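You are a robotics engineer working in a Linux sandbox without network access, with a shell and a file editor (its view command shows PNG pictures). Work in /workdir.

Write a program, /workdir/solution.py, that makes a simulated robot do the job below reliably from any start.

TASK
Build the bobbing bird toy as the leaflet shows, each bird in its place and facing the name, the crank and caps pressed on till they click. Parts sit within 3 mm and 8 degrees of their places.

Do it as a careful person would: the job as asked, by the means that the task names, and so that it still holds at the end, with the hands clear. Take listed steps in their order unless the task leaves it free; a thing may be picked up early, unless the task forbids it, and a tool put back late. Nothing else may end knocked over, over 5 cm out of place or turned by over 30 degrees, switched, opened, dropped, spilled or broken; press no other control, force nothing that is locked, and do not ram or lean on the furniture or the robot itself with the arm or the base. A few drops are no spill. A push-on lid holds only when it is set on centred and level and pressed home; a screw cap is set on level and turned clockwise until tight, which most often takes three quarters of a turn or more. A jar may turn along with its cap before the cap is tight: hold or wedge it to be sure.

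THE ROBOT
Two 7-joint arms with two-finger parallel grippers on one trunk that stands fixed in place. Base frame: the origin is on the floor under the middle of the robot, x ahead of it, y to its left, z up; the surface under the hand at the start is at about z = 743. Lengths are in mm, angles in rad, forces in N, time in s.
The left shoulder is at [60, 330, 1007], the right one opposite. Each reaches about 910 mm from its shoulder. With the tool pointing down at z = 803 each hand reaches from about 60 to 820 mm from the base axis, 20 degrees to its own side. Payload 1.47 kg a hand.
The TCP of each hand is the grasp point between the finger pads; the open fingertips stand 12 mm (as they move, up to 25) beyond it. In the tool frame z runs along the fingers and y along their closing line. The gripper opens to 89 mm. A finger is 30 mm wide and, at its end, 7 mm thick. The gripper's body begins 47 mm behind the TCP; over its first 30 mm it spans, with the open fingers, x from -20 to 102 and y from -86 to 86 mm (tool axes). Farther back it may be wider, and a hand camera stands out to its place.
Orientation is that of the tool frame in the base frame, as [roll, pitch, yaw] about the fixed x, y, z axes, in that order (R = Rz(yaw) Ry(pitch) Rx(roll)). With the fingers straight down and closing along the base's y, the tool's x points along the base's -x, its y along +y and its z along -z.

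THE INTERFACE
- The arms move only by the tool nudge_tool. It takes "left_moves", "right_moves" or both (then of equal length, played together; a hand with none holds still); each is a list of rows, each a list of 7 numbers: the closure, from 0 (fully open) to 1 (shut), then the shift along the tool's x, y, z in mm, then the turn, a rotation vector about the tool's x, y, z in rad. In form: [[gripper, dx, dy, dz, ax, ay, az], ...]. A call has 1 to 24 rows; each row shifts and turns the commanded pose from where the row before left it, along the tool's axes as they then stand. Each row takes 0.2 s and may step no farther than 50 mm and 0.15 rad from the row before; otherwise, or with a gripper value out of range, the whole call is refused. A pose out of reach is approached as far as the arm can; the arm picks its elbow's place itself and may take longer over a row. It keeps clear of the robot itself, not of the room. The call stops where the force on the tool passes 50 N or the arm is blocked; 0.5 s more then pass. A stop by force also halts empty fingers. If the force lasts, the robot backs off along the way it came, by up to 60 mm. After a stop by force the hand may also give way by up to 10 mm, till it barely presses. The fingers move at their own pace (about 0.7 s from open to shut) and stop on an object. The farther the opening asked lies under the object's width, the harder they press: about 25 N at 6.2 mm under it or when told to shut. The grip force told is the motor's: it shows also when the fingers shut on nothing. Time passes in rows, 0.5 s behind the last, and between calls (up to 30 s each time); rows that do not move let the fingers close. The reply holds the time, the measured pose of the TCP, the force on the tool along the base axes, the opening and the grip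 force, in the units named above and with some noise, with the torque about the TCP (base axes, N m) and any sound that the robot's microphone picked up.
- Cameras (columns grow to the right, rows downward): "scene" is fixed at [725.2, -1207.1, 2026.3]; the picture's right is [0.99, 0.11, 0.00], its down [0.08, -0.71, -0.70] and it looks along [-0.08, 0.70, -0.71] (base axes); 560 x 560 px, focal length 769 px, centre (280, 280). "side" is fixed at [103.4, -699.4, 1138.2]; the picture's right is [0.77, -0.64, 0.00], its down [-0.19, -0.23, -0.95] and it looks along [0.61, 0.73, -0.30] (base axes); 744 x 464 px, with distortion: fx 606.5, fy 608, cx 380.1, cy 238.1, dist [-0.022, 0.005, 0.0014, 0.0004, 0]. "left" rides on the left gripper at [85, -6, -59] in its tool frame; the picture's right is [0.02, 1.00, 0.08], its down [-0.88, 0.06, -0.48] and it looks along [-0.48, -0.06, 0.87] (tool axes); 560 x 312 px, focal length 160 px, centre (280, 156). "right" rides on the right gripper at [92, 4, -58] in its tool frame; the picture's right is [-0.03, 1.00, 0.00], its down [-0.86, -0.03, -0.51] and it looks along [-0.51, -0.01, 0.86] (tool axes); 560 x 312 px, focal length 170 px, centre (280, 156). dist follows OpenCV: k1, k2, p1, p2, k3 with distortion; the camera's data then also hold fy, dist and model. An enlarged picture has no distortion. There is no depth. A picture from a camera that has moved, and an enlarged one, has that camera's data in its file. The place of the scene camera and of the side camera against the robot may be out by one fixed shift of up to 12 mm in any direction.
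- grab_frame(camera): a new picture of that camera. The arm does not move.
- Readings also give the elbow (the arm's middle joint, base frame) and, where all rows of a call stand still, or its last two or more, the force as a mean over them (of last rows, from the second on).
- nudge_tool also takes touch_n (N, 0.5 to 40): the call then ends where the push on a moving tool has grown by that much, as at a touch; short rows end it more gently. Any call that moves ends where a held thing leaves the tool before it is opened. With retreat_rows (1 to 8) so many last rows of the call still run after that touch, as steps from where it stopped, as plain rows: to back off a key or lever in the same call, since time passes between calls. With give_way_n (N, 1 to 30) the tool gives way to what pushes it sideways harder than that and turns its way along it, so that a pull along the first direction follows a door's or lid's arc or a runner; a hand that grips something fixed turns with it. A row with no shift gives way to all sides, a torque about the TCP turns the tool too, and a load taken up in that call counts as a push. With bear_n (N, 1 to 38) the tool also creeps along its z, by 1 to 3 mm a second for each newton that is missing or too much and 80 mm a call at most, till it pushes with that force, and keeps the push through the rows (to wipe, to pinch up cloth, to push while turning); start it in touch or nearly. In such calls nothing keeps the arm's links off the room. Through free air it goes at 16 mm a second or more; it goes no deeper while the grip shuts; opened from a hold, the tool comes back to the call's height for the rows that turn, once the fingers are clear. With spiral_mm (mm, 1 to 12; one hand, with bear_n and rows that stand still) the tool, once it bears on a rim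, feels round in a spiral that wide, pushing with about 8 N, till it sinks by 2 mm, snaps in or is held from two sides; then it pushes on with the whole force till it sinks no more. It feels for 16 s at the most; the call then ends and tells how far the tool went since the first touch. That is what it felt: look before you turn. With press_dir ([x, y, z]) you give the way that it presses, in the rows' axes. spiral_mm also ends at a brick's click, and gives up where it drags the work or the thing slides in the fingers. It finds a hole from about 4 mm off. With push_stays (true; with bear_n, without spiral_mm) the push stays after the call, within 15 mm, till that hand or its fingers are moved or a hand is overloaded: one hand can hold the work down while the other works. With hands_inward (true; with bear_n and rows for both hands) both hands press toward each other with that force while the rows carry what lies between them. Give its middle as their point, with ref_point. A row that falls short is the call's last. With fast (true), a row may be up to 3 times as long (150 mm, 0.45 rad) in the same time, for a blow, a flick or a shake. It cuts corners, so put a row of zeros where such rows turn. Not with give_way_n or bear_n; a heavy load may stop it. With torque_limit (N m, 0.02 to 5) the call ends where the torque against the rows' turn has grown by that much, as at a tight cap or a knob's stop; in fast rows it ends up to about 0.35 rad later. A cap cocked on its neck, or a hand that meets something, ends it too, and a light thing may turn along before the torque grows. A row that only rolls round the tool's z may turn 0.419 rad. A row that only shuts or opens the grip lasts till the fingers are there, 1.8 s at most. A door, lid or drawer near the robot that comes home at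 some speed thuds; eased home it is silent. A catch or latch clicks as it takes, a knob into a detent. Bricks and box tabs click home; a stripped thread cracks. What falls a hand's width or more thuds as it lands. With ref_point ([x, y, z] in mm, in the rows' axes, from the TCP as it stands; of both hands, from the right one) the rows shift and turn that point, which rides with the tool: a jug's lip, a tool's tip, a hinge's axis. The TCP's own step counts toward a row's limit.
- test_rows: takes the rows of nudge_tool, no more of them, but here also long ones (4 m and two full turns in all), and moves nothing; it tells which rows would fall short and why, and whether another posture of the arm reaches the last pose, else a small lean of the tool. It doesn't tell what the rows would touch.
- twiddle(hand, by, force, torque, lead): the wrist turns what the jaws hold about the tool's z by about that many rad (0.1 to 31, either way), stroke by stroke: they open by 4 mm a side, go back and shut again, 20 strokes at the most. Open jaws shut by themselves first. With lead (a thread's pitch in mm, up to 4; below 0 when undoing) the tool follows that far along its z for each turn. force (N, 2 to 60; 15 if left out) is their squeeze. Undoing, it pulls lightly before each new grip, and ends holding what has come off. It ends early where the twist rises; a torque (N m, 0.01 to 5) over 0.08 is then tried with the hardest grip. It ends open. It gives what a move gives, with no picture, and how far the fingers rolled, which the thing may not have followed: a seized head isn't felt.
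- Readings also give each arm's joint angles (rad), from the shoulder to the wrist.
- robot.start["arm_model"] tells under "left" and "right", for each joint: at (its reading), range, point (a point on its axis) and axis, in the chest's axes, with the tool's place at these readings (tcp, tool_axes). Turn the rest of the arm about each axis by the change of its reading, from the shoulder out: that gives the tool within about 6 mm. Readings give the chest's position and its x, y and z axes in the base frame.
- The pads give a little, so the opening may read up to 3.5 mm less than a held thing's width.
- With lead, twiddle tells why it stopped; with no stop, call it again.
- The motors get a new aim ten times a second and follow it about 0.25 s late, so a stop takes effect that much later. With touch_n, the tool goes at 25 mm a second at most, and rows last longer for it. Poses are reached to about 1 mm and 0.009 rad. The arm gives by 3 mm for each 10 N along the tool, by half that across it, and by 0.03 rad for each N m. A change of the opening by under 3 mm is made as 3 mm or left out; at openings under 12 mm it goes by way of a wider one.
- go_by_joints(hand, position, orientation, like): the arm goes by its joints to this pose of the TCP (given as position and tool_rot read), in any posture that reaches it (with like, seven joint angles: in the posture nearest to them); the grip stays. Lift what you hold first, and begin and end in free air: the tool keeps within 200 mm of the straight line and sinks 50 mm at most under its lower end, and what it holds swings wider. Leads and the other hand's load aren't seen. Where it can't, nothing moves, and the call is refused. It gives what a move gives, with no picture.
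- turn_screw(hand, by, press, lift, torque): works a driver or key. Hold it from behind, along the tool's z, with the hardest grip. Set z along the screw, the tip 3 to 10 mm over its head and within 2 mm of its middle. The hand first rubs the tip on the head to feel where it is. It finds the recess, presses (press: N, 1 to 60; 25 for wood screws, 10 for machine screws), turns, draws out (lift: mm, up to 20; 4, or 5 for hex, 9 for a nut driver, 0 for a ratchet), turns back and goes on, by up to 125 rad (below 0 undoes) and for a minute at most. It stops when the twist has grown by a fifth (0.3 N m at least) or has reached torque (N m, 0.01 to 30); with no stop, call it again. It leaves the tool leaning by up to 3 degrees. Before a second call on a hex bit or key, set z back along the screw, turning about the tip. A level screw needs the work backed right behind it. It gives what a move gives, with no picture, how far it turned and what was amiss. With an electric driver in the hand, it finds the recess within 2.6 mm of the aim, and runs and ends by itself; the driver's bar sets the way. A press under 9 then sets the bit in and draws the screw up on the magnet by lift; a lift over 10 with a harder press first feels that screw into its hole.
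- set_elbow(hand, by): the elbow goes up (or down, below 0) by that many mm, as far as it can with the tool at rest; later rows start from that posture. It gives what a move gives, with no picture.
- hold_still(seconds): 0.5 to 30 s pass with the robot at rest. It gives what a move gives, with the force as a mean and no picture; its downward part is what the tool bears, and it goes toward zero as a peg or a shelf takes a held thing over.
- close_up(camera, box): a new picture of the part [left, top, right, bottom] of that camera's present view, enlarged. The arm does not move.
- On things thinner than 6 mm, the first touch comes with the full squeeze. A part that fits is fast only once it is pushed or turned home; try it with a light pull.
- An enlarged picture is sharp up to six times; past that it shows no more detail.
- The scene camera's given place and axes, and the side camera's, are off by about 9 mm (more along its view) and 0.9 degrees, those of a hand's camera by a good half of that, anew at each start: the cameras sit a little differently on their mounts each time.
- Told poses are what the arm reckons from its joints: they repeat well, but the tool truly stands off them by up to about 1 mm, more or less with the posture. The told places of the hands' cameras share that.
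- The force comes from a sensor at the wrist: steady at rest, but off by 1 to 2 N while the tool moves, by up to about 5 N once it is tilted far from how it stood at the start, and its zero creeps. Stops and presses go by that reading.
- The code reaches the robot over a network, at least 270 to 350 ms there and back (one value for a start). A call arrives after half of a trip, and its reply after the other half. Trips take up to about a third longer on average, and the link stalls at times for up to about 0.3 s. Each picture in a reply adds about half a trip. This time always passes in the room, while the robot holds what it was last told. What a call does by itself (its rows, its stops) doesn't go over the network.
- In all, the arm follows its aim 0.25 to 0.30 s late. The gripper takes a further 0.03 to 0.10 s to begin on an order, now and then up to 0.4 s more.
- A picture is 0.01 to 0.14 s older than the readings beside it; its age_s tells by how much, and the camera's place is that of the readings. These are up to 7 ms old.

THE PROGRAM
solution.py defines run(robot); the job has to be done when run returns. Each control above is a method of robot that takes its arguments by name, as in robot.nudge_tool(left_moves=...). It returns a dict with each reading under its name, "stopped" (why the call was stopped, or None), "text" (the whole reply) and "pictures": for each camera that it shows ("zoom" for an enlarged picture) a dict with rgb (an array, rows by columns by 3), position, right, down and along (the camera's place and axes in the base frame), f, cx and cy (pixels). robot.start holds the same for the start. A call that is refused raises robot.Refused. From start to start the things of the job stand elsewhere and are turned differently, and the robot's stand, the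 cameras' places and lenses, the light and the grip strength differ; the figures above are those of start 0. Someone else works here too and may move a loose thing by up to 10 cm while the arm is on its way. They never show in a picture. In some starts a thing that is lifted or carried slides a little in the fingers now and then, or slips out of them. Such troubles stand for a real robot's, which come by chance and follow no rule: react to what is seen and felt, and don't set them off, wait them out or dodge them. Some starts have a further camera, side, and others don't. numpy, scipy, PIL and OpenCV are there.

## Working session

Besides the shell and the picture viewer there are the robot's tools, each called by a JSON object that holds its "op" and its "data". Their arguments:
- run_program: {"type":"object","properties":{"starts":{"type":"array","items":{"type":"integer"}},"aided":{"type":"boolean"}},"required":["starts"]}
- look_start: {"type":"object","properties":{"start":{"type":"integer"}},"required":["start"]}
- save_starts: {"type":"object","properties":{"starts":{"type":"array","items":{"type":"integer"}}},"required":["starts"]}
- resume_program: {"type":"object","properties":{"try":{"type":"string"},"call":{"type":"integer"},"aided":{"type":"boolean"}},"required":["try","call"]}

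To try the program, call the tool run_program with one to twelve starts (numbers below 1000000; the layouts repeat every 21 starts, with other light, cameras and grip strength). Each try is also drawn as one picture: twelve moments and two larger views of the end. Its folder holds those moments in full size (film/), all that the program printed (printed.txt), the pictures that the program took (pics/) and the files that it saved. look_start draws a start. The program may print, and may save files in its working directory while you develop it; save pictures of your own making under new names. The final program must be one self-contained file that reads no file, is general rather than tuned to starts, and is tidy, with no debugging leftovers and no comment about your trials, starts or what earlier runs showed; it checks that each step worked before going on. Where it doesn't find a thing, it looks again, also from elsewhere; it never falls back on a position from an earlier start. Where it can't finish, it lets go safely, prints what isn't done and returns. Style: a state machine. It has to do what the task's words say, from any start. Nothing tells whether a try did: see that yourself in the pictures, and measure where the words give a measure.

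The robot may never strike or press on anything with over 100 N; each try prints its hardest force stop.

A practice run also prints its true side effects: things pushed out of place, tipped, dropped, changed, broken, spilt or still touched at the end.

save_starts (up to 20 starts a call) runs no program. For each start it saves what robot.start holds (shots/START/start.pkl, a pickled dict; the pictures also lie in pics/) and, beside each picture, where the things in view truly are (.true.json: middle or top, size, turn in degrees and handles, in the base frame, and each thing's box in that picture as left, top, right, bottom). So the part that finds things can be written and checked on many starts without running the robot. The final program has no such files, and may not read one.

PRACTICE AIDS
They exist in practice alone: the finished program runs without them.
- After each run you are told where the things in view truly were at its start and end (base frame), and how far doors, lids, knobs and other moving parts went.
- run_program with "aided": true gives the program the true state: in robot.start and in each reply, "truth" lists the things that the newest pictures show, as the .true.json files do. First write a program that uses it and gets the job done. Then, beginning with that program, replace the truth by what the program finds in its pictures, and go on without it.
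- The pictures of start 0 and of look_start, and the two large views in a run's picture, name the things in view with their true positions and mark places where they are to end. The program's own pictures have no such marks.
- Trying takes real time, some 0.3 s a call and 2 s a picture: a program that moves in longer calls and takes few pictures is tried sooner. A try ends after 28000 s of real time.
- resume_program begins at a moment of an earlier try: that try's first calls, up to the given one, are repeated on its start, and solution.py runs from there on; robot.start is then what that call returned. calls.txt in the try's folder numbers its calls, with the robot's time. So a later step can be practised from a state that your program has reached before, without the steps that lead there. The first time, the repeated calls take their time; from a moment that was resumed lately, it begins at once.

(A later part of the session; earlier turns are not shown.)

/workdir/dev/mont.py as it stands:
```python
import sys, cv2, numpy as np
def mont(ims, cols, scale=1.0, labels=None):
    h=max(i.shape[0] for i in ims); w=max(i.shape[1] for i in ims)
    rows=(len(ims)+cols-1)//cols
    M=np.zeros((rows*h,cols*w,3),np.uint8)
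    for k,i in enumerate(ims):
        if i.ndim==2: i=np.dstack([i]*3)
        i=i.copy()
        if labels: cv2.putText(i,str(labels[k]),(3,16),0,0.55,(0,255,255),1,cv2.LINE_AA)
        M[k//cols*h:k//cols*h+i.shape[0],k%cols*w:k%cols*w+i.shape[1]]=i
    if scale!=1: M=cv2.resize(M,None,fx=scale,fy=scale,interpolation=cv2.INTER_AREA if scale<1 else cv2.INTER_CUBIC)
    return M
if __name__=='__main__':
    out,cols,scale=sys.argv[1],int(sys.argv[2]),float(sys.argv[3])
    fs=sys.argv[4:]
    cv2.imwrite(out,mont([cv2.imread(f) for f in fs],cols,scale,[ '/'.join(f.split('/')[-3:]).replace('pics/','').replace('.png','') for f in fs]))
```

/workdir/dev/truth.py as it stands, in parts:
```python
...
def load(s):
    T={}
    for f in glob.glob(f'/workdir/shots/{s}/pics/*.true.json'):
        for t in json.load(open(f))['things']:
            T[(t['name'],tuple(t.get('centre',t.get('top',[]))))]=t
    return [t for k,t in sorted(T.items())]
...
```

View /workdir/v/a.png

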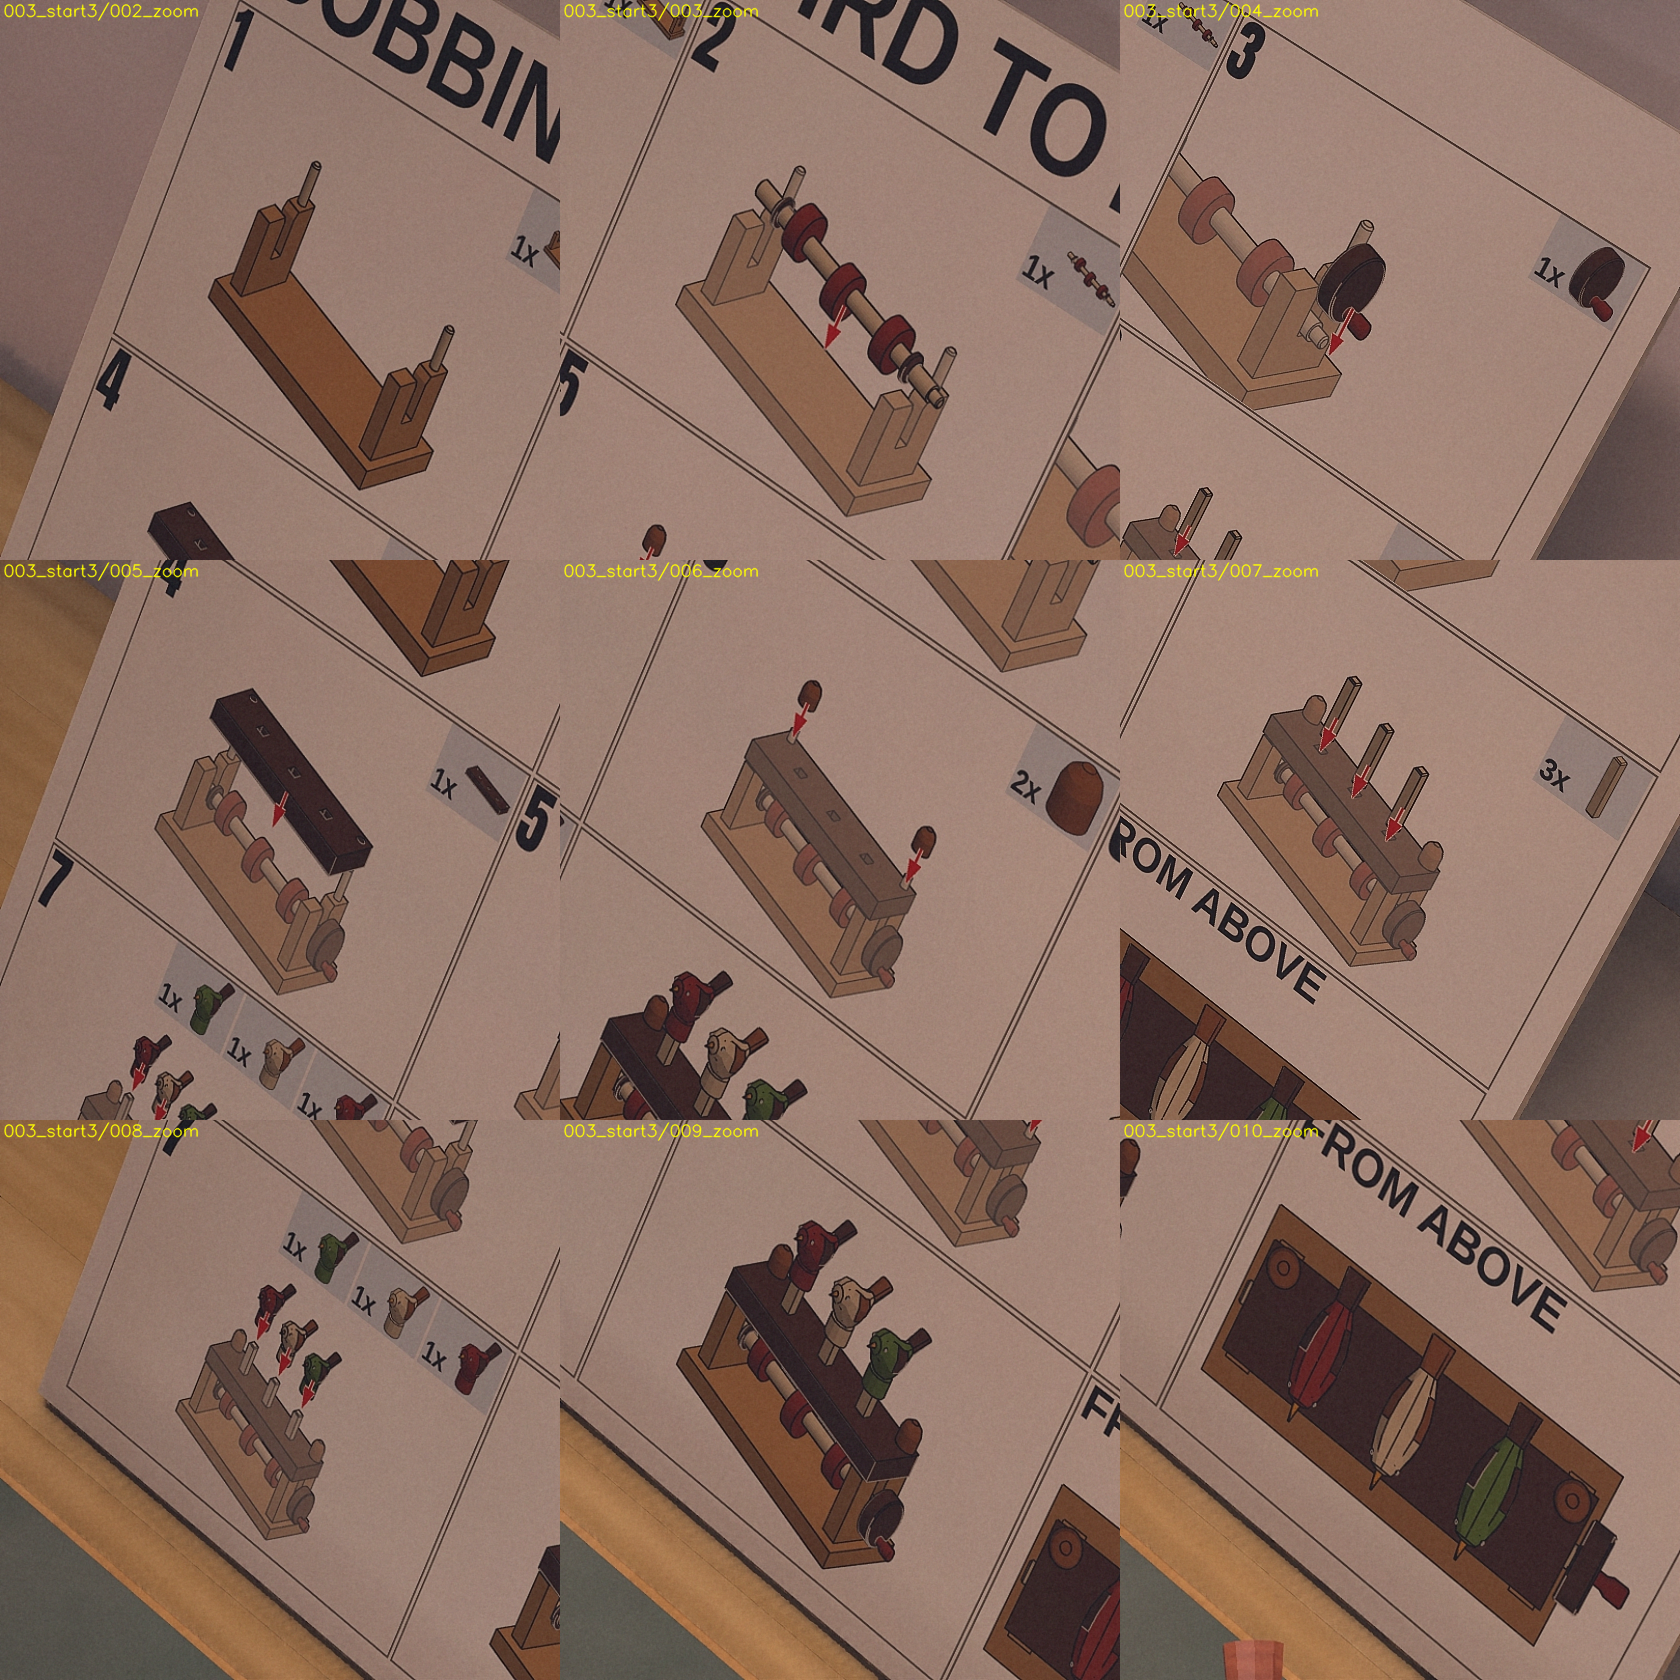

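View /workdir/v/b.png

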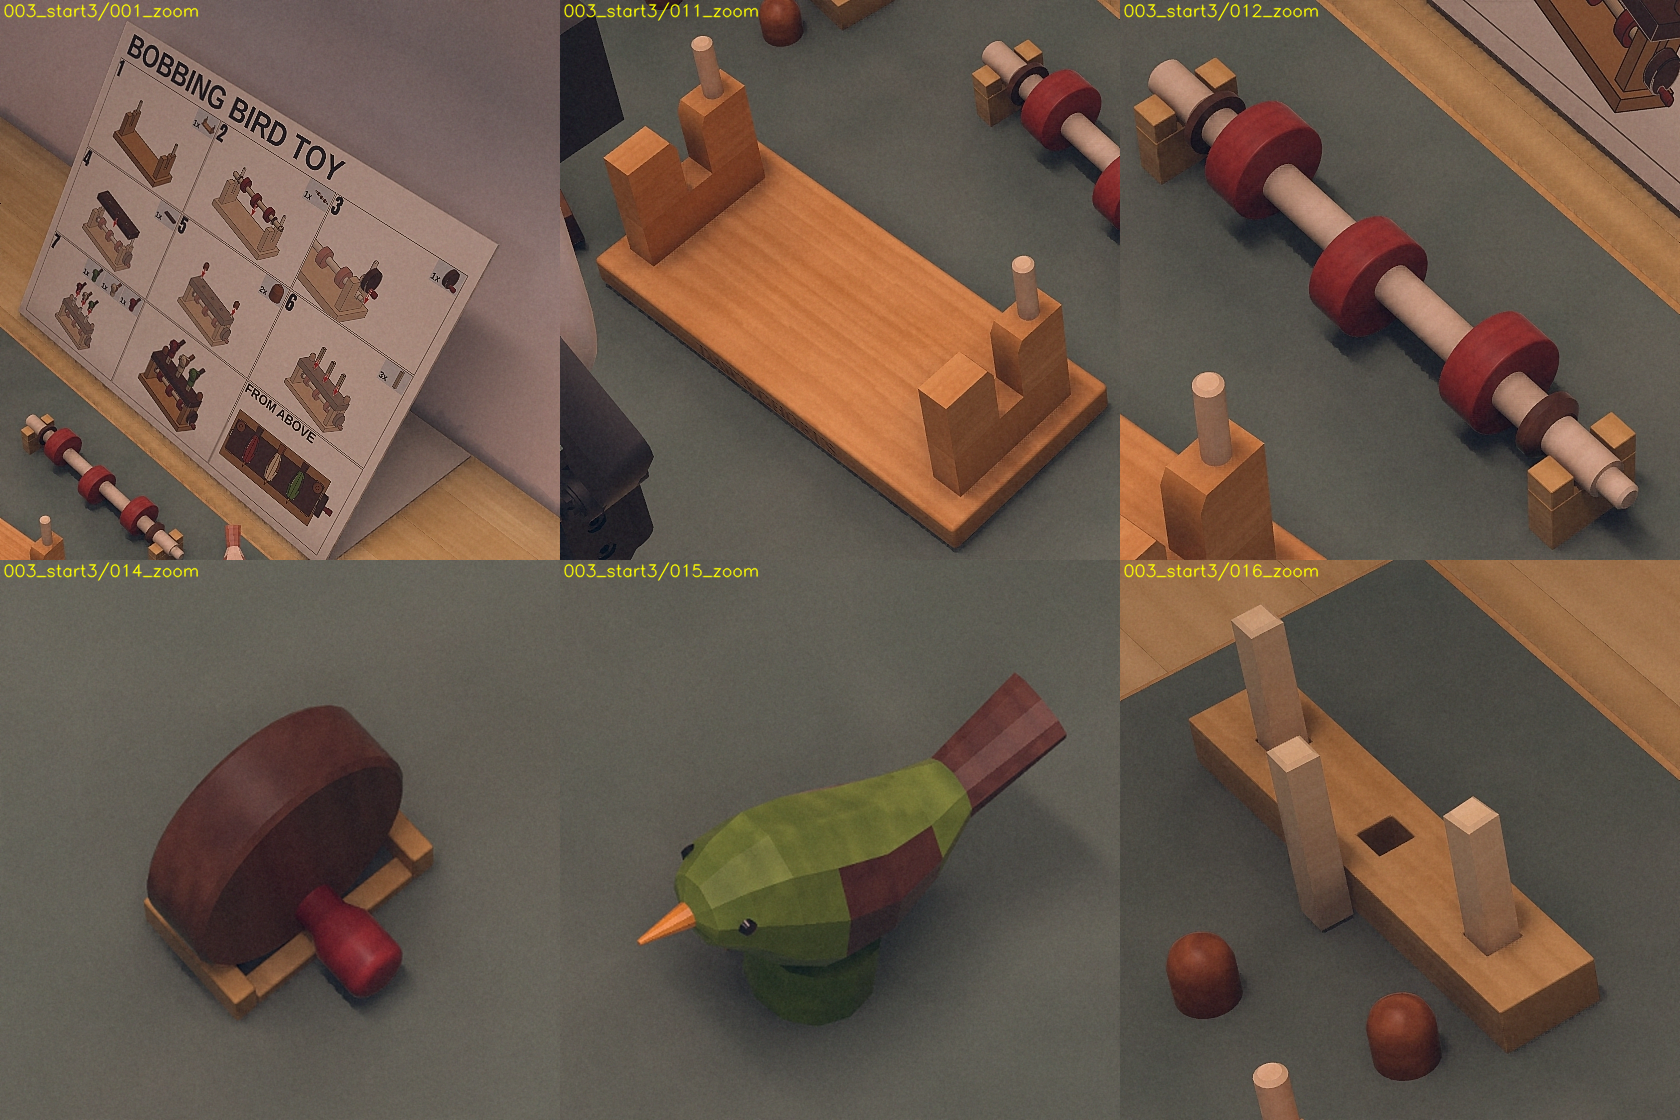

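```bash
cd /workdir && python3 - <<'E'
import pickle,numpy as np
from scipy.spatial.transform import Rotation as Ro
np.set_printoptions(precision=2,suppress=True,linewidth=200)
for s in range(0,14):
    d=pickle.load(open(f'shots/{s}/start.pkl','rb'))
    o=f'{s} '
    for h in('left','right'):
        R=Ro.from_euler('xyz',d[h+'_tool_rot']).as_matrix(); c=d['pictures'][h]
        o+=f"{np.round(d[h+'_position'])} {np.round(R.T@(c['position']-d[h+'_position']))} {R.T@c['along']} f{c['f']:.0f} q7 {d[h+'_joint angles'][6]:.1f}|"
    print(o,np.round(d['pictures']['scene']['position']),d['pictures']['scene']['f'], d['pictures']['left']['rgb'].shape, 'dist' in d['pictures']['left'])
E
cat > solution.py <<'E'
import numpy as np, time
def run(robot):
    t=time.time()
    r=robot.nudge_tool(right_moves=[[0,-30,0,10,0,0,0]]*5)
    print(time.time()-t, r['text'], list(r.keys()), list(r['pictures'].keys())); t=time.time()
    r=robot.nudge_tool(right_moves=[[0,0,0,0,0,0,0]]*24)
    print(time.time()-t, r['time_s'], r['right_position']); t=time.time()
    r=robot.grab_frame(camera='right')
    print(time.time()-t, r['text'], list(r.keys())); t=time.time()
    r=robot.close_up(camera='right',box=[124,0,436,312])
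    print(time.time()-t, r['text'],{k:(v if k!='rgb' else v.shape) for k,v in r['pictures']['zoom'].items()}); t=time.time()
    r=robot.close_up(camera='right',box=[200,60,360,140])
    print(time.time()-t, r['text'],{k:(v if k!='rgb' else v.shape) for k,v in r['pictures']['zoom'].items()}); t=time.time()
    r=robot.close_up(camera='right',box=[200.5,60.2,250.7,160])
    print(time.time()-t, r['text'],{k:(v if k!='rgb' else v.shape) for k,v in r['pictures']['zoom'].items()}); t=time.time()
    r=robot.test_rows(right_moves=[[0,0,0,0,0,0,-0.3]]*6)
    print(time.time()-t, r); t=time.time()
    r=robot.test_rows(right_moves=[[0,-100,0,0,0,0,0]]*6)
    print(time.time()-t, r); t=time.time()
    for g in (0.25,0.5,0.75,0.85,1):
        r=robot.nudge_tool(right_moves=[[g,0,0,0,0,0,0]]*2)
        print(time.time()-t, g, r['time_s'], r['right_finger_gap'], r['right_grasp_force'],r['right_position']); t=time.time()
        robot.grab_frame(camera='right')
    a=np.random.rand(1000,1000); t=time.time(); a@a; print('mm',time.time()-t)
    import os; print(os.cpu_count(), os.getcwd())
E
```

```text
0 [ 425.  182. 1065.] [ 86.  -6. -59.] [-0.48 -0.06  0.88] f160 q7 -2.7|[ 443. -133. 1044.] [ 92.   5. -58.] [-0.51 -0.01  0.86] f170 q7 -2.6| [  725. -1207.  2026.] 769.3 (312, 560, 3) False
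1 [ 374.  272. 1101.] [ 93.  -3. -59.] [-0.53  0.03  0.85] f164 q7 -2.6|[460. -53. 997.] [ 93.   0. -61.] [-0.55 -0.06  0.83] f164 q7 -2.5| [ 538. -558. 1473.] 676.3 (312, 560, 3) False
2 [ 369.  279. 1105.] [ 93.  -1. -58.] [-0.49 -0.04  0.87] f157 q7 -2.5|[ 444. -133. 1009.] [ 90.  -5. -59.] [-0.48 -0.02  0.88] f161 q7 -2.6| [ 352. -561. 1469.] 641.4 (312, 560, 3) False
3 [432. 165. 998.] [ 96.  -4. -64.] [-0.5  -0.06  0.86] f161 q7 -2.6|[ 435. -159. 1031.] [ 92.  -1. -62.] [-0.52 -0.06  0.85] f171 q7 -2.6| [ 295. -560. 1560.] 752.6 (312, 560, 3) False
4 [ 372.  123. 1076.] [ 85.  -5. -59.] [-0.53  0.05  0.85] f146 q7 -2.5|[ 415. -205. 1044.] [ 90.  -6. -62.] [-0.55 -0.05  0.83] f174 q7 -2.5| [ 696. -772. 1889.] 769.3 (312, 560, 3) False
5 [ 368.  130. 1109.] [ 93.   6. -61.] [-0.44  0.06  0.89] f166 q7 -2.5|[ 451. -254. 1035.] [ 84.   1. -59.] [-0.52 -0.06  0.85] f149 q7 -2.4| [ 346.  344. 1603.] 541.2 (312, 560, 3) False
6 [ 397.  238. 1086.] [ 91.   1. -59.] [-0.51  0.02  0.86] f169 q7 -2.8|[ 563.  -83. 1045.] [ 86.  -4. -63.] [-0.48  0.02  0.88] f164 q7 -2.5| [ 502. -602. 1332.] 675.9 (312, 560, 3) False
7 [ 461.  270. 1011.] [ 92.   3. -63.] [-0.48  0.04  0.88] f148 q7 -2.7|[ 400. -542. 1045.] [ 92.   1. -63.] [-0.56  0.02  0.83] f141 q7 2.6| [ 458. -824. 1508.] 769.3 (312, 560, 3) False
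8 [ 244.  559. 1111.] [ 92.  -1. -62.] [-0.58 -0.02  0.82] f156 q7 2.3|[ 384.  -74. 1060.] [ 86.  -1. -59.] [-0.56 -0.01  0.83] f165 q7 -2.5| [ 392. -640. 1544.] 693.7 (312, 560, 3) False
9 [ 425.  184. 1036.] [ 91.   4. -62.] [-0.59 -0.07  0.81] f173 q7 -2.6|[ 451. -215. 1066.] [ 85.   6. -64.] [-0.59 -0.01  0.81] f139 q7 -2.4| [  185. -1043.  1558.] 769.3 (312, 560, 3) False
10 [ 506.  412. 1001.] [ 94.   2. -60.] [-0.56  0.05  0.82] f164 q7 2.9|[ 426. -491. 1029.] [ 88.   2. -60.] [-0.44  0.06  0.89] f173 q7 2.5| [ 284. -506. 1695.] 769.3 (312, 560, 3) False
11 [ 415.  205. 1039.] [ 94.  -5. -64.] [-0.45  0.07  0.89] f157 q7 -2.8|[ 355. -601. 1022.] [ 93.  -3. -63.] [-0.56  0.05  0.83] f157 q7 2.4| [ 272. -686. 1648.] 757.9 (312, 560, 3) False
12 [ 416.  202. 1012.] [ 93.   3. -59.] [-0.54  0.03  0.84] f153 q7 -2.8|[ 434. -162. 1069.] [ 89.   7. -61.] [-0.54 -0.05  0.84] f140 q7 -2.6| [ 371.  363. 1552.] 633.5 (312, 560, 3) False
13 [ 349.  177. 1108.] [ 90.  -2. -64.] [-0.46 -0.02  0.89] f161 q7 -2.4|[ 374. -117. 1089.] [ 94.   5. -63.] [-0.59 -0.03  0.81] f142 q7 -2.5| [  53. -802. 1660.] 769.3 (312, 560, 3) False
```

{"op": "run_program", "data": {"starts": [3]}}

```text
start 3: the program ran to its end; ended at 19 s after 18 calls; force stops 0; side effects: none; picture: runs/004_start3/film.png
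truly, at the start (base frame, mm): toy frame middle [630.0, -22.0, 796.0], turned -86.0 degrees; camshaft middle [750.0, -65.0, 771.0], turned 174.0 degrees; guide deck middle [508.0, 144.0, 754.0], turned 163.0 degrees; push rod middle [764.0, 229.0, 776.0], turned 84.0 degrees; whittled bird middle [743.0, -407.0, 771.0], turned 33.0 degrees; push rod middle [738.0, 182.0, 776.0], turned -97.0 degrees; whittled bird middle [756.0, -208.0, 771.0], turned -46.0 degrees; push rod middle [755.0, 132.0, 776.0], turned -90.0 degrees; whittled bird middle [702.0, -313.0, 771.0], turned -105.0 degrees; acorn cap middle [699.0, 182.0, 756.0], turned -130.0 degrees; acorn cap middle [720.0, 127.0, 756.0], turned 128.0 degrees; crank disc middle [572.0, -255.0, 766.0], turned -6.0 degrees; bobbing bird toy project board middle [663.0, -52.0, 753.0], turned -96.0 degrees; duster middle [543.0, -485.0, 754.0], its own corners [[629.0, -496.0, 735.0], [511.0, -546.0, 735.0], [549.0, -437.0, 735.0], [607.0, -478.0, 772.0]], 18% lying open
truly, at the end (base frame, mm): toy frame middle [630.0, -22.0, 796.0], turned -86.0 degrees; camshaft middle [750.0, -65.0, 771.0], turned 174.0 degrees; guide deck middle [508.0, 144.0, 754.0], turned 163.0 degrees; push rod middle [764.0, 229.0, 776.0], turned 84.0 degrees; whittled bird middle [743.0, -407.0, 771.0], turned 33.0 degrees; push rod middle [738.0, 182.0, 776.0], turned -97.0 degrees; whittled bird middle [756.0, -208.0, 771.0], turned -46.0 degrees; push rod middle [755.0, 132.0, 776.0], turned -90.0 degrees; whittled bird middle [702.0, -313.0, 771.0], turned -105.0 degrees; acorn cap middle [699.0, 182.0, 756.0], turned -130.0 degrees; acorn cap middle [720.0, 127.0, 756.0], turned 128.0 degrees; crank disc middle [572.0,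 -255.0, 766.0], turned -6.0 degrees; bobbing bird toy project board middle [663.0, -52.0, 753.0], turned -96.0 degrees; duster middle [543.0, -485.0, 754.0], its own corners [[629.0, -496.0, 735.0], [511.0, -546.0, 735.0], [549.0, -437.0, 735.0], [607.0, -478.0, 772.0]], 18% lying open; leaflet middle [944.0, -43.0, 867.0], turned -96.0 degrees
nt angles', 'left_elbow', 'right_position', 'right_tool_rot', 'right_ft_force', 'right_ft_torque', 'right_finger_gap', 'right_grasp_force', 'right_joint angles', 'right_elbow', "right joints allow a turn about the tool's z of", 'chest position', 'chest axes', 'pictures'] []
2.9646246433258057 7.4 [584.8, -159.1, 980.2]
0.7069282531738281 taken ['stopped', 'text', 'taken', 'pictures']
0.5311224460601807 1.00 times; it has an f, cx and cy of its own {'position': array([ 492.8, -160. , 1041.8]), 'right': array([ 0.035 ,  0.9984, -0.0451]), 'down': array([ 0.8533, -0.0063,  0.5213]), 'along': array([ 0.5202, -0.0568, -0.8522]), 'f': 170.8, 'cx': 280.0, 'cy': 156.0, 'age_s': 0.032, 'rgb': (312, 560, 3)}
0.6727800369262695 3.50 times; it has an f, cx and cy of its own {'position': array([ 492.8, -160. , 1041.8]), 'right': array([ 0.035 ,  0.9984, -0.0451]), 'down': array([ 0.8533, -0.0063,  0.5213]), 'along': array([ 0.5202, -0.0568, -0.8522]), 'f': 597.9, 'cx': 280.0, 'cy': 352.0, 'age_s': 0.026, 'rgb': (312, 560, 3)}
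0.5144667625427246 3.13 times; it has an f, cx and cy of its own {'position': array([ 492.8, -160. , 1041.8]), 'right': array([ 0.035 ,  0.9984, -0.0451]), 'down': array([ 0.8533, -0.0063,  0.5213]), 'along': array([ 0.5202, -0.0568, -0.8522]), 'f': 534.1, 'cx': 450.1, 'cy': 299.5, 'age_s': 0.043, 'rgb': (312, 560, 3)}
0.39345693588256836 {'stopped': None, 'text': 'right hand would fall short: row 4, 5, 6 (row 4: joint 7 at its end (1 is at the shoulder); short by 0.0 mm and 0.244 rad; another posture of the arm reaches the last pose)', 'right hand would fall short': 'row 4, 5, 6 (row 4: joint 7 at its end (1 is at the shoulder); short by 0.0 mm and 0.244 rad; another posture of the arm reaches the last pose)', 'pictures': {}}
0.3223733901977539 {'stopped': None, 'text': 'right hand would fall short: row 2, 3, 4, 5, 6 (row 2: the arm is stretched; short by 60.0 mm and 0.0 rad; no clear posture reaches the last pose from here)', 'right hand would fall short': 'row 2, 3, 4, 5, 6 (row 2: the arm is stretched; short by 60.0 mm and 0.0 rad; no clear posture reaches the last pose from here)', 'pictures': {}}
0.7818975448608398 0.25 11.2 66.8 0.1 [584.8, -159.2, 980.2]
1.3033771514892578 0.5 13.1 44.7 0.1 [584.8, -159.2, 980.2]
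1.3617758750915527 0.75 15.0 22.1 0.0 [584.8, -159.2, 980.2]
1.3542630672454834 0.85 16.9 12.7 0.1 [584.8, -159.2, 980.2]
1.415160894393921 1 18.8 0.0 22.9 [584.8, -159.2, 980.2]
mm 0.029268741607666016
2 /workdir/runs/004_start3
```

```bash
cd /workdir; d=$(ls -d runs/* | tail -1); cat $d/printed.txt; ls $d/pics | grep png
```

```text
1.0346899032592773 time_s: 1.7
left_position: [431.9, 165.0, 998.5]
left_tool_rot: [3.141, 0.0, 3.142]
left_ft_force: [0.2, 0.0, -0.2]
left_ft_torque: [-0.01, 0.04, 0.02]
left_finger_gap: 88.9
left_grasp_force: 0.1
left_joint angles: [0.881, -0.253, -0.424, 2.19, -0.11, 1.185, -2.63]
left_elbow: [60.2, 363.9, 1302.9]
right_position: [585.3, -159.0, 980.8]
right_tool_rot: [3.141, -0.002, -3.141]
right_ft_force: [0.6, -0.2, 0.3]
right_ft_torque: [0.03, 0.06, 0.0]
right_finger_gap: 88.9
right_grasp_force: 0.0
right_joint angles: [0.949, 0.351, -0.75, 1.651, 0.251, 1.239, -2.997]
right_elbow: [168.8, -239.9, 1269.0]
right joints allow a turn about the tool's z of: [6.283, 0.0]
chest position: [-0.1, -0.1, 1007.0]
chest axes: [[1.0, 0.0, 0.0], [0.0, 1.0, 0.0], [0.0, 0.0, 1.0]] ['stopped', 'text', 'time_s', 'left_position', 'left_tool_rot', 'left_ft_force', 'left_ft_torque', 'left_finger_gap', 'left_grasp_force', 'left_joint angles', 'left_elbow', 'right_position', 'right_tool_rot', 'right_ft_force', 'right_ft_torque', 'right_finger_gap', 'right_grasp_force', 'right_joint angles', 'right_elbow', "right joints allow a turn about the tool's z of", 'chest position', 'chest axes', 'pictures'] []
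2.9646246433258057 7.4 [584.8, -159.1, 980.2]
0.7069282531738281 taken ['stopped', 'text', 'taken', 'pictures']
0.5311224460601807 1.00 times; it has an f, cx and cy of its own {'position': array([ 492.8, -160. , 1041.8]), 'right': array([ 0.035 ,  0.9984, -0.0451]), 'down': array([ 0.8533, -0.0063,  0.5213]), 'along': array([ 0.5202, -0.0568, -0.8522]), 'f': 170.8, 'cx': 280.0, 'cy': 156.0, 'age_s': 0.032, 'rgb': (312, 560, 3)}
0.6727800369262695 3.50 times; it has an f, cx and cy of its own {'position': array([ 492.8, -160. , 1041.8]), 'right': array([ 0.035 ,  0.9984, -0.0451]), 'down': array([ 0.8533, -0.0063,  0.5213]), 'along': array([ 0.5202, -0.0568, -0.8522]), 'f': 597.9, 'cx': 280.0, 'cy': 352.0, 'age_s': 0.026, 'rgb': (312, 560, 3)}
0.5144667625427246 3.13 times; it has an f, cx and cy of its own {'position': array([ 492.8, -160. , 1041.8]), 'right': array([ 0.035 ,  0.9984, -0.0451]), 'down': array([ 0.8533, -0.0063,  0.5213]), 'along': array([ 0.5202, -0.0568, -0.8522]), 'f': 534.1, 'cx': 450.1, 'cy': 299.5, 'age_s': 0.043, 'rgb': (312, 560, 3)}
0.39345693588256836 {'stopped': None, 'text': 'right hand would fall short: row 4, 5, 6 (row 4: joint 7 at its end (1 is at the shoulder); short by 0.0 mm and 0.244 rad; another posture of the arm reaches the last pose)', 'right hand would fall short': 'row 4, 5, 6 (row 4: joint 7 at its end (1 is at the shoulder); short by 0.0 mm and 0.244 rad; another posture of the arm reaches the last pose)', 'pictures': {}}
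0.3223733901977539 {'stopped': None, 'text': 'right hand would fall short: row 2, 3, 4, 5, 6 (row 2: the arm is stretched; short by 60.0 mm and 0.0 rad; no clear posture reaches the last pose from here)', 'right hand would fall short': 'row 2, 3, 4, 5, 6 (row 2: the arm is stretched; short by 60.0 mm and 0.0 rad; no clear posture reaches the last pose from here)', 'pictures': {}}
0.7818975448608398 0.25 11.2 66.8 0.1 [584.8, -159.2, 980.2]
1.3033771514892578 0.5 13.1 44.7 0.1 [584.8, -159.2, 980.2]
1.3617758750915527 0.75 15.0 22.1 0.0 [584.8, -159.2, 980.2]
1.3542630672454834 0.85 16.9 12.7 0.1 [584.8, -159.2, 980.2]
1.415160894393921 1 18.8 0.0 22.9 [584.8, -159.2, 980.2]
mm 0.029268741607666016
2 /workdir/runs/004_start3
000_left.png
000_right.png
000_scene.png
000_side.png
004_right.png
005_zoom.png
006_zoom.png
007_zoom.png
011_right.png
014_right.png
016_right.png
018_right.png
021_right.png
```

```bash
cd /workdir && python3 dev/mont.py v/a.png 3 1.1 runs/004_start3/pics/{004_right,006_zoom,011_right,014_right,016_right,021_right}.png; python3 - <<'E'
import cv2
a=cv2.imread('/workdir/runs/004_start3/film.png'); print(a.shape)
E
```

```text
(1000, 1280, 3)
```

View /workdir/v/a.png

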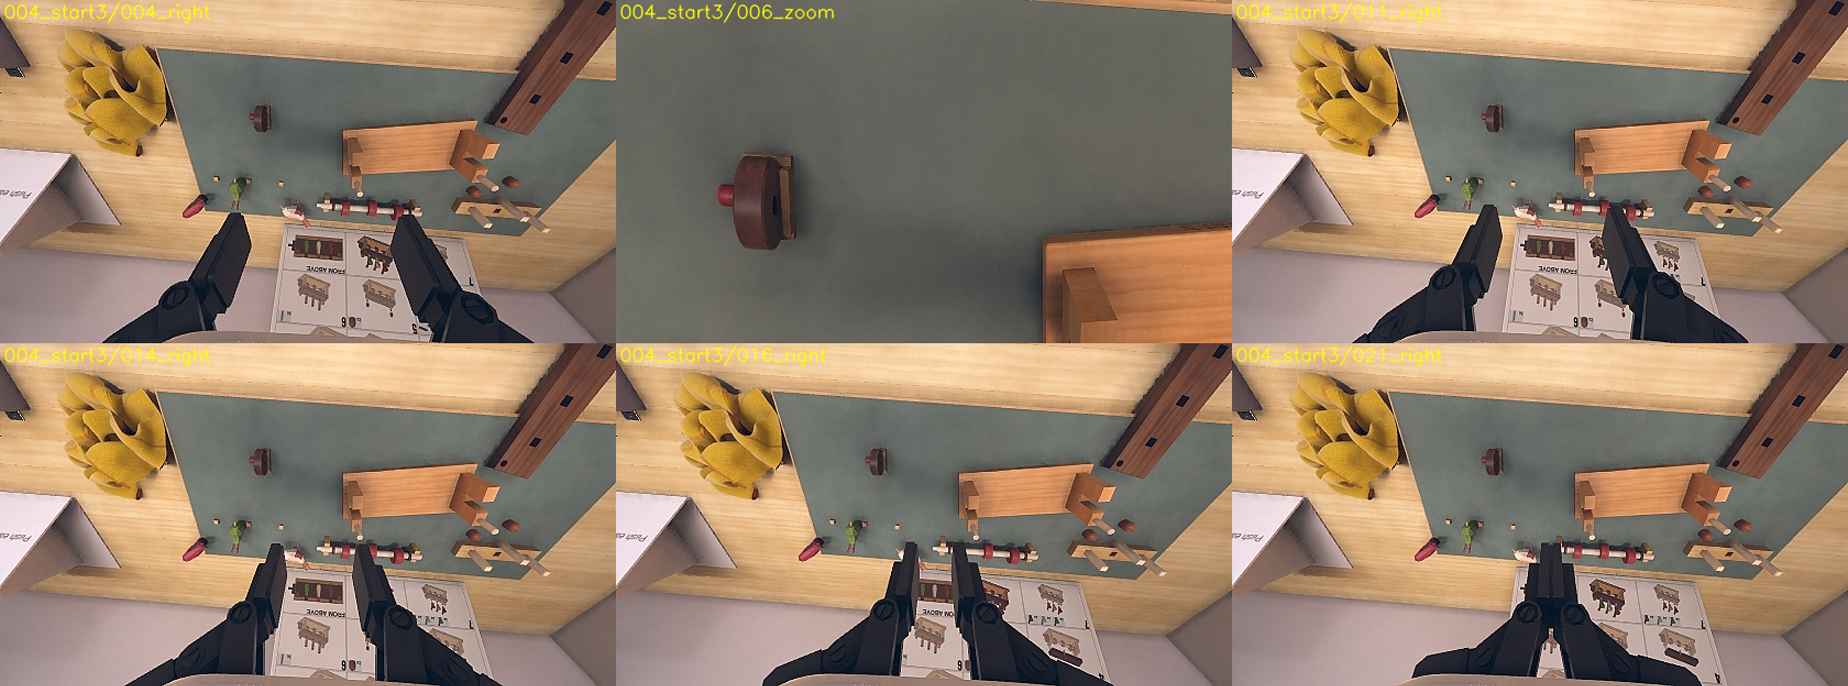

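View /workdir/runs/004_start3/film.png

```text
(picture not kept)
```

```bash
mkdir -p /workdir/src && cd /workdir && cat > src/a_geom.py <<'E'
import itertools

import cv2
import numpy as np
from scipy import ndimage
from scipy.optimize import least_squares
from scipy.spatial import ConvexHull, cKDTree
from scipy.spatial.transform import Rotation

# --------------------------------------------------------------------------- geometry

X, Y, Z = np.eye(3)


def unit(v):
    v = np.asarray(v, float)
    return v / np.maximum(np.linalg.norm(v, axis=-1, keepdims=True), 1e-12)


def norm(v):
    return np.linalg.norm(v, axis=-1)


def dot(a, b):
    return np.sum(a * b, axis=-1)


def shift(x=0.0, y=0.0, z=0.0):
    T = np.eye(4)
    T[:3, 3] = x, y, z
    return T


def turn(rotvec, about=(0, 0, 0)):
    """The rigid motion that turns by a rotation vector about a point."""
    T = np.eye(4)
    T[:3, :3] = cv2.Rodrigues(np.asarray(rotvec, float))[0]
    T[:3, 3] = about - T[:3, :3] @ about
    return T


def frames(origin, x_axis, z_axis):
    """Poses (one or many) from their origin and their x and z axes."""
    origin, x_axis, z_axis = np.broadcast_arrays(origin, x_axis, z_axis)
    T = np.zeros(origin.shape[:-1] + (4, 4))
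    T[..., :3, :] = np.stack([x_axis, np.cross(z_axis, x_axis), z_axis, origin], -1)
    T[..., 3, 3] = 1
    return T


def inv(T):
    return np.linalg.inv(T)


def apply(T, points):
    return np.asarray(points, float) @ T[:3, :3].T + T[:3, 3]


def rotvec(T):
    return Rotation.from_matrix(T[..., :3, :3]).as_rotvec()


def angle_between(a, b):
    return np.arccos(np.clip(dot(unit(a), unit(b)), -1, 1))


def wrap(angle):
    return (angle + np.pi) % (2 * np.pi) - np.pi


def swing(a, b):
    """The rotation vector of the shortest turn from direction a to direction b."""
    axis = np.cross(a, b)
    if norm(axis) < 1e-9:
        axis = np.cross(a, X if abs(a[0]) < 0.9 else Y)
    return unit(axis) * angle_between(a, b)

E
cat > dev/arm0.py <<'E'

UPPER_ARM, FOREARM, FOREARM_BEND, WRIST_OFFSET, TOOL_LENGTH = 297.7, 351.2, 0.2225, 76.0, 247.0
def posture(shoulder, tcp, axis):
    flange = tcp - TOOL_LENGTH * axis
    side = unit(np.cross(Z, flange - shoulder))
    out = unit(np.cross(axis, side))
    wrist = flange - WRIST_OFFSET * out
    return norm(wrist - shoulder), out

class Arm:
    def __init__(s, robot, side):
        s.robot, s.side = robot, side
        s.shoulder = np.array(robot.start['chest position']) + robot.start['arm_model'][side]['point'][0]
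        s.take(robot.start); s.closure = 0.0
        s.mount = inv(s.pose) @ campose(robot.start['pictures'][side])
    def take(s, r):
        s.r = r
        s.pose = shift(*r[s.side + '_position']); s.pose[:3, :3] = Rotation.from_euler('xyz', r[s.side + '_tool_rot']).as_matrix()
        s.q = np.array(r[s.side + '_joint angles'])
    def twist(s, T):
        L, out = posture(s.shoulder, T[..., :3, 3], T[..., :3, 2])
        return np.arctan2(dot(np.cross(out, T[..., :3, 0]), T[..., :3, 2]), dot(out, T[..., :3, 0]))
    def make(s, p, z, tw):
        L, out = posture(s.shoulder, p, z)
        tw = np.asarray(tw)[..., None]
        return frames(p, np.cos(tw) * out + np.sin(tw) * np.cross(z, out), z)
    def go(s, T, still=1):
        q7 = s.q[6] * (1 if s.side == 'right' else -1)
        t0 = q7 + wrap(s.twist(s.pose) - q7); t1 = s.twist(T)
        A = s.pose
        n = int(max(norm(T[:3, 3] - A[:3, 3]) / 45, 0)) + 1
        while True:
            k = np.linspace(0, 1, n + 1)[:, None]
            P = s.make(A[:3, 3] * (1 - k) + k * T[:3, 3], unit(A[:3, 2] * (1 - k) + k * T[:3, 2]), t0 + (t1 - t0) * k[:, 0])
            D = inv(P[:-1]) @ P[1:]
            if norm(rotvec(D)).max() < 0.148: break
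            n += 1
        rows = [[s.closure, *map(float, d[:3, 3]), *map(float, rotvec(d))] for d in D] + [[s.closure, 0, 0, 0, 0, 0, 0]] * still
        for i in range(0, len(rows), 24):
            s.take(s.robot.nudge_tool(**{s.side + '_moves': rows[i:i + 24]}))
        E = inv(T) @ s.pose
        print(s.side, n, 'err', E[:3, 3].round(1), rotvec(E).round(3), 'tw %.2f' % t1, s.q.round(2), s.r['stopped'], s.r[s.side + '_elbow'])
def campose(c):
    T = np.eye(4); T[:3, :3] = Rotation.from_matrix(np.array([c['right'], c['down'], c['along']]).T).as_matrix(); T[:3, 3] = c['position']; return T
E
cat > dev/collect.py <<'E'

import pickle
def run(robot):
    np.set_printoptions(suppress=True, linewidth=200)
    things = robot.start['truth']
    if isinstance(things, dict): print(things.keys()); things = things.get('things', things)
    arms = {h: Arm(robot, h) for h in ('left', 'right')}
    rng = np.random.default_rng(0)
    data = []
    def shot(a, tag, box=None):
        r = robot.grab_frame(camera=a.side) if box is None else robot.close_up(camera=a.side, box=[float(b) for b in box])
        c = list(r['pictures'].values())[0]
        data.append(dict(tag=tag, side=a.side, pic=c, tool=a.pose.copy(), q=a.q.copy(), wide=box is None, gap=a.r[a.side+'_finger_gap']))
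        return c
    def view(a, tag, P, rad, dist, az, el, zmin):
        f = robot.start['pictures'][a.side]['f']
        N = 6000
        d = np.array([np.cos(el) * np.cos(az), np.cos(el) * np.sin(az), np.sin(el)])
        C = P + dist * d
        z = unit(np.c_[rng.uniform(-.6, .6, (N, 2)), -np.ones(N)])
        T = a.make(np.tile(C, (N, 1)), z, rng.uniform(-2.9, 2.9, N))
        T[:, :3, 3] = C - T[:, :3, :3] @ a.mount[:3, 3]
        pc = (inv(T @ a.mount) @ np.r_[P, 1])[:, :3]
        u, v = pc[:, 0] / pc[:, 2], pc[:, 1] / pc[:, 2]; r = rad / pc[:, 2]
        L, _ = posture(a.shoulder, T[:, :3, 3], z); tw = a.twist(T)
        ok = (pc[:, 2] > 0) & (abs(u) + r < 1.3) & (v - r * .8 > -150 / f) & (v + r * .8 < 0.22) & (L < 635) & (abs(tw) < 2.9) & (T[:, 2, 3] > zmin) & (T[:, 0, 3] < 840) & (C[0] < 860)
        if not ok.any(): print('no view', tag, az, el); return
        cost = angle_between(z, -Z) + 0.1 * abs(tw - a.twist(a.pose)) + .5 * abs(u) + 1e3 * ~ok
        k = cost.argmin(); a.go(T[k], 2)
        shot(a, tag)
        h = max(r[k] * f * np.sqrt(1 + v[k] ** 2), 26)
        cu, cv = 280 + f * u[k], 156 + f * v[k]
        shot(a, tag, [max(cu - h, 0), max(cv - h, 0), min(cu + h, 560), min(cv + h, 312)])
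    def find(n): return [np.array(t['centre']) for t in things if t['name'] == n]
    L, R = arms['left'], arms['right']
    park = {a: a.make(np.array([380, 380 * s, 1050.]), -Z, 0.0) for a, s in ((L, 1), (R, -1))}
    L.go(L.make(park[L][:3, 3], -Z, L.twist(L.pose)))
    rad = np.radians
    F = find('toy frame')[0]
    for az, el in ((170, 55), (130, 50), (90, 60), (30, 70), (0, 60), (-50, 55), (-90, 45), (-130, 45), (-170, 35), (0, 90)):
        view(R, 'frame', F, 95, 230, rad(az), rad(el), 900)
    S = find('camshaft')[0]
    for az, el in ((180, 60), (0, 90), (0, 65), (-90, 45), (-140, 45)):
        view(R, 'shaft', S, 70, 200, rad(az), rad(el), 890)
    K = find('crank disc')[0]
    for az, el in ((0, 90), (0, 40), (80, 50), (140, 40), (180, 35), (-90, 35), (-40, 40)):
        view(R, 'crank', K, 28, 160, rad(az), rad(el), 835)
    B = sorted(find('whittled bird'), key=lambda p: p[0])[0]
    for az, el in ((0, 90), (-15, 40), (30, 45), (75, 40), (120, 35), (165, 30), (-150, 30), (-105, 30), (-60, 40)):
        view(R, 'bird', B, 40, 160, rad(az), rad(el), 840)
    R.go(R.make(np.array([450, -250, 950.]), -Z, 0.0))
    for tw in (0.0, 1.57):
        R.go(R.make(np.array([480, -250, 900.]), -Z, tw))
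        for g in (0, 0.5, 0.85, 1):
            R.closure = g; R.go(R.pose, 4)
            shot(R, 'fingers', [160, 150, 400, 280])
            if g in (0, 0.85):
              for cam in ('scene', 'side'):
                c = robot.start['pictures'][cam]; d = R.pose[:3, 3] + [0, 0, 70] - c['position']; w = 160 * c['f'] / (d @ c['along'])
                u, v = c['cx'] + c['f'] * (d @ c['right']) / (d @ c['along']), c['cy'] + c['f'] * (d @ c['down']) / (d @ c['along'])
                H, W = c['rgb'].shape[:2]
                r = robot.close_up(camera=cam, box=[max(u - w, 0), max(v - w, 0), min(u + w, W), min(v + w, H)])
                data.append(dict(tag='gripper', side=cam, pic=r['pictures']['zoom'], tool=R.pose.copy(), wide=False, gap=R.r['right_finger_gap']))
    R.closure = 0; R.go(park[R])
    for az, el in ((-170, 55), (-130, 50), (-90, 60), (-30, 70), (0, 60), (50, 55), (90, 45), (130, 45), (170, 35), (0, 90)):
        view(L, 'frame', F, 95, 230, rad(az), rad(el), 900)
    D = find('guide deck')[0]
    for az, el in ((0, 90), (0, 55), (70, 45), (160, 45), (-110, 50)):
        view(L, 'deck', D, 70, 200, rad(az), rad(el), 890)
    for P in find('push rod')[:2]:
        for az, el in ((0, 90), (90, 45), (170, 40), (-130, 50)):
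            view(L, 'rod', P, 38, 160, rad(az), rad(el), 860)
    for P in find('acorn cap')[:1]:
        for az, el in ((0, 90), (90, 45), (170, 35)):
            view(L, 'cap', P, 20, 160, rad(az), rad(el), 850)
    pickle.dump(dict(data=data, things=things, start=robot.start), open('data.pkl', 'wb'))
E
cat src/a_geom.py dev/arm0.py dev/collect.py > solution.py
```

```text
(no output)
```

{"op": "run_program", "data": {"starts": [21], "aided": true}}

```text
start 21: the program ran to its end; ended at 276 s after 200 calls; force stops 0; side effects: none; picture: runs/005_start21/film.png
truly, at the start (base frame, mm): toy frame middle [616.0, -107.0, 803.0], turned 90.0 degrees; camshaft middle [755.0, -81.0, 778.0], turned 176.0 degrees; guide deck middle [535.0, 124.0, 763.0], turned -136.0 degrees; push rod middle [762.0, 205.0, 783.0], turned 79.0 degrees; whittled bird middle [608.0, -396.0, 778.0], turned 91.0 degrees; push rod middle [734.0, 162.0, 783.0], turned 8.0 degrees; whittled bird middle [730.0, -225.0, 778.0], turned -49.0 degrees; push rod middle [731.0, 120.0, 783.0], turned -117.0 degrees; whittled bird middle [741.0, -288.0, 778.0], turned 88.0 degrees; acorn cap middle [764.0, 287.0, 751.0], turned -1.0 degrees; acorn cap middle [637.0, 88.0, 764.0], turned 161.0 degrees; crank disc middle [586.0, -270.0, 773.0], turned -4.0 degrees; bobbing bird toy project board middle [670.0, -71.0, 761.0], turned -94.0 degrees; duster middle [553.0, -506.0, 762.0], its own corners [[640.0, -515.0, 743.0], [522.0, -568.0, 743.0], [559.0, -458.0, 743.0], [617.0, -497.0, 781.0]], 18% lying open
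truly, at the end (base frame, mm): toy frame middle [616.0, -107.0, 803.0], turned 90.0 degrees; camshaft middle [755.0, -81.0, 778.0], turned 176.0 degrees; guide deck middle [535.0, 124.0, 763.0], turned -136.0 degrees; push rod middle [762.0, 205.0, 783.0], turned 79.0 degrees; whittled bird middle [608.0, -396.0, 778.0], turned 91.0 degrees; push rod middle [734.0, 162.0, 783.0], turned 8.0 degrees; whittled bird middle [730.0, -225.0, 778.0], turned -49.0 degrees; push rod middle [731.0, 120.0, 783.0], turned -117.0 degrees; whittled bird middle [741.0, -288.0, 778.0], turned 88.0 degrees; acorn cap middle [764.0, 287.0, 751.0], turned -1.0 degrees; acorn cap middle [637.0, 88.0, 764.0], turned 161.0 degrees; crank disc middle [586.0, -270.0, 773.0], turned -4.0 degrees; bobbing bird toy project board middle [670.0, -71.0, 761.0], turned -94.0 degrees; duster middle [553.0, -506.0, 762.0], its own corners [[640.0, -515.0, 743.0], [522.0, -568.0, 743.0], [559.0, -458.0, 743.0], [617.0, -497.0, 781.0]], 18% lying open; leaflet middle [935.0, -91.0, 876.0], turned -94.0 degrees; yellow plug middle [364.0, -667.0, 750.0], turned -84.0 degrees
14.0]
left 6 err [-0.9 -0.7 -0.3] [-0.003 -0.004  0.006] tw -1.96 [ 1.8   0.85 -1.38  1.76  0.99  1.19  1.37] None [58.9, 98.0, 1193.0]
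left 6 err [-0.2 -0.2  0.6] [-0.     0.006  0.001] tw -2.84 [ 1.88  1.09 -1.41  1.64  1.17  1.08  2.23] None [30.0, 63.0, 1134.1]
left 10 err [ 0.8 -0.8  0.3] [-0.003 -0.005 -0.005] tw -1.31 [ 1.22  1.01 -1.09  0.84  0.84  1.61  1.01] None [194.0, 100.9, 1142.2]
left 6 err [ 1.   0.2 -0.4] [-0.006  0.004 -0.   ] tw -1.41 [ 1.86  0.76 -1.52  2.01  0.83  1.21  0.83] None [53.1, 118.9, 1217.2]
left 5 err [ 0.6  1.5 -0.4] [ 0.009 -0.003  0.006] tw -0.69 [ 1.16  0.84 -1.1   1.46  0.66  1.57  0.28] None [197.0, 133.9, 1184.0]
left 7 err [ 0.  -1.   0.3] [-0.004 -0.003  0.001] tw -1.22 [ 1.18  0.66 -1.25  1.87  1.    1.48  0.7 ] None [180.0, 170.0, 1227.1]
left 10 err [-0.4  0.7  0.1] [-0.005  0.003  0.002] tw -2.89 [ 2.11  0.93 -1.7   2.42  1.45  0.9   1.94] None [-13.0, 105.0, 1187.9]
left 31 err [0.2 0.5 0.3] [-0.     0.005  0.001] tw 1.29 [ 1.57  0.58 -1.14  1.92  0.21  0.98 -1.54] None [108.1, 150.9, 1239.9]
left 7 err [-0.2 -0.1 -1.6] [ 0.003  0.001 -0.   ] tw 1.39 [ 0.38  1.03 -0.76  0.91  0.7   1.39 -1.64] None [325.0, 264.0, 1125.0]
left 19 err [ 0.6 -0.2  0.8] [-0.001 -0.001 -0.001] tw -1.42 [ 0.59  1.06 -0.98  1.11  1.1   1.38  1.  ] None [309.0, 217.0, 1125.0]
left 10 err [ 0.4  0.2 -0. ] [-0.003  0.003  0.003] tw -2.87 [ 1.07  1.1  -1.24  1.54  1.26  0.93  2.24] None [232.0, 117.9, 1123.9]
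left 33 err [-0.2 -0.5 -0.7] [-0.001 -0.    -0.004] tw 1.96 [ 0.52  1.   -0.61  0.99  0.41  1.19 -2.13] None [309.0, 221.0, 1129.0]
left 4 err [ 0.1 -0.7  0.6] [0.003 0.004 0.004] tw 1.60 [ 0.42  0.99 -0.65  0.92  0.54  1.34 -1.81] None [318.0, 250.0, 1132.0]
left 23 err [ 0.1 -0.1  0.5] [-0.     0.001 -0.002] tw -1.73 [ 0.61  1.05 -0.92  1.07  1.05  1.39  1.35] None [305.1, 209.0, 1124.9]
left 7 err [ 0.4  0.1 -0.7] [-0.001  0.002  0.002] tw -2.84 [ 1.18  0.99 -1.16  1.63  1.17  0.86  2.2 ] None [202.0, 112.0, 1149.8]
left 32 err [ 0.2 -0.1  0.2] [ 0.002  0.    -0.003] tw 1.82 [ 0.63  0.83 -0.53  1.27  0.3   1.01 -1.97] None [275.1, 206.2, 1171.0]
left 6 err [ 0.6 -0.4  0.4] [-0.001 -0.002  0.   ] tw 1.40 [ 0.2   1.03 -0.57  0.91  0.49  1.36 -1.59] None [334.0, 304.1, 1119.9]
left 20 err [-0.4  0.  -0.4] [ 0.002 -0.003 -0.002] tw -1.35 [ 0.24  1.03 -0.68  1.    1.06  1.43  1.01] None [333.1, 298.1, 1121.1]
left 7 err [0.2 0.4 0.2] [0.003 0.002 0.002] tw -2.47 [ 0.66  0.67 -0.74  1.78  1.44  0.82  1.46] None [249.8, 227.1, 1212.0]
```

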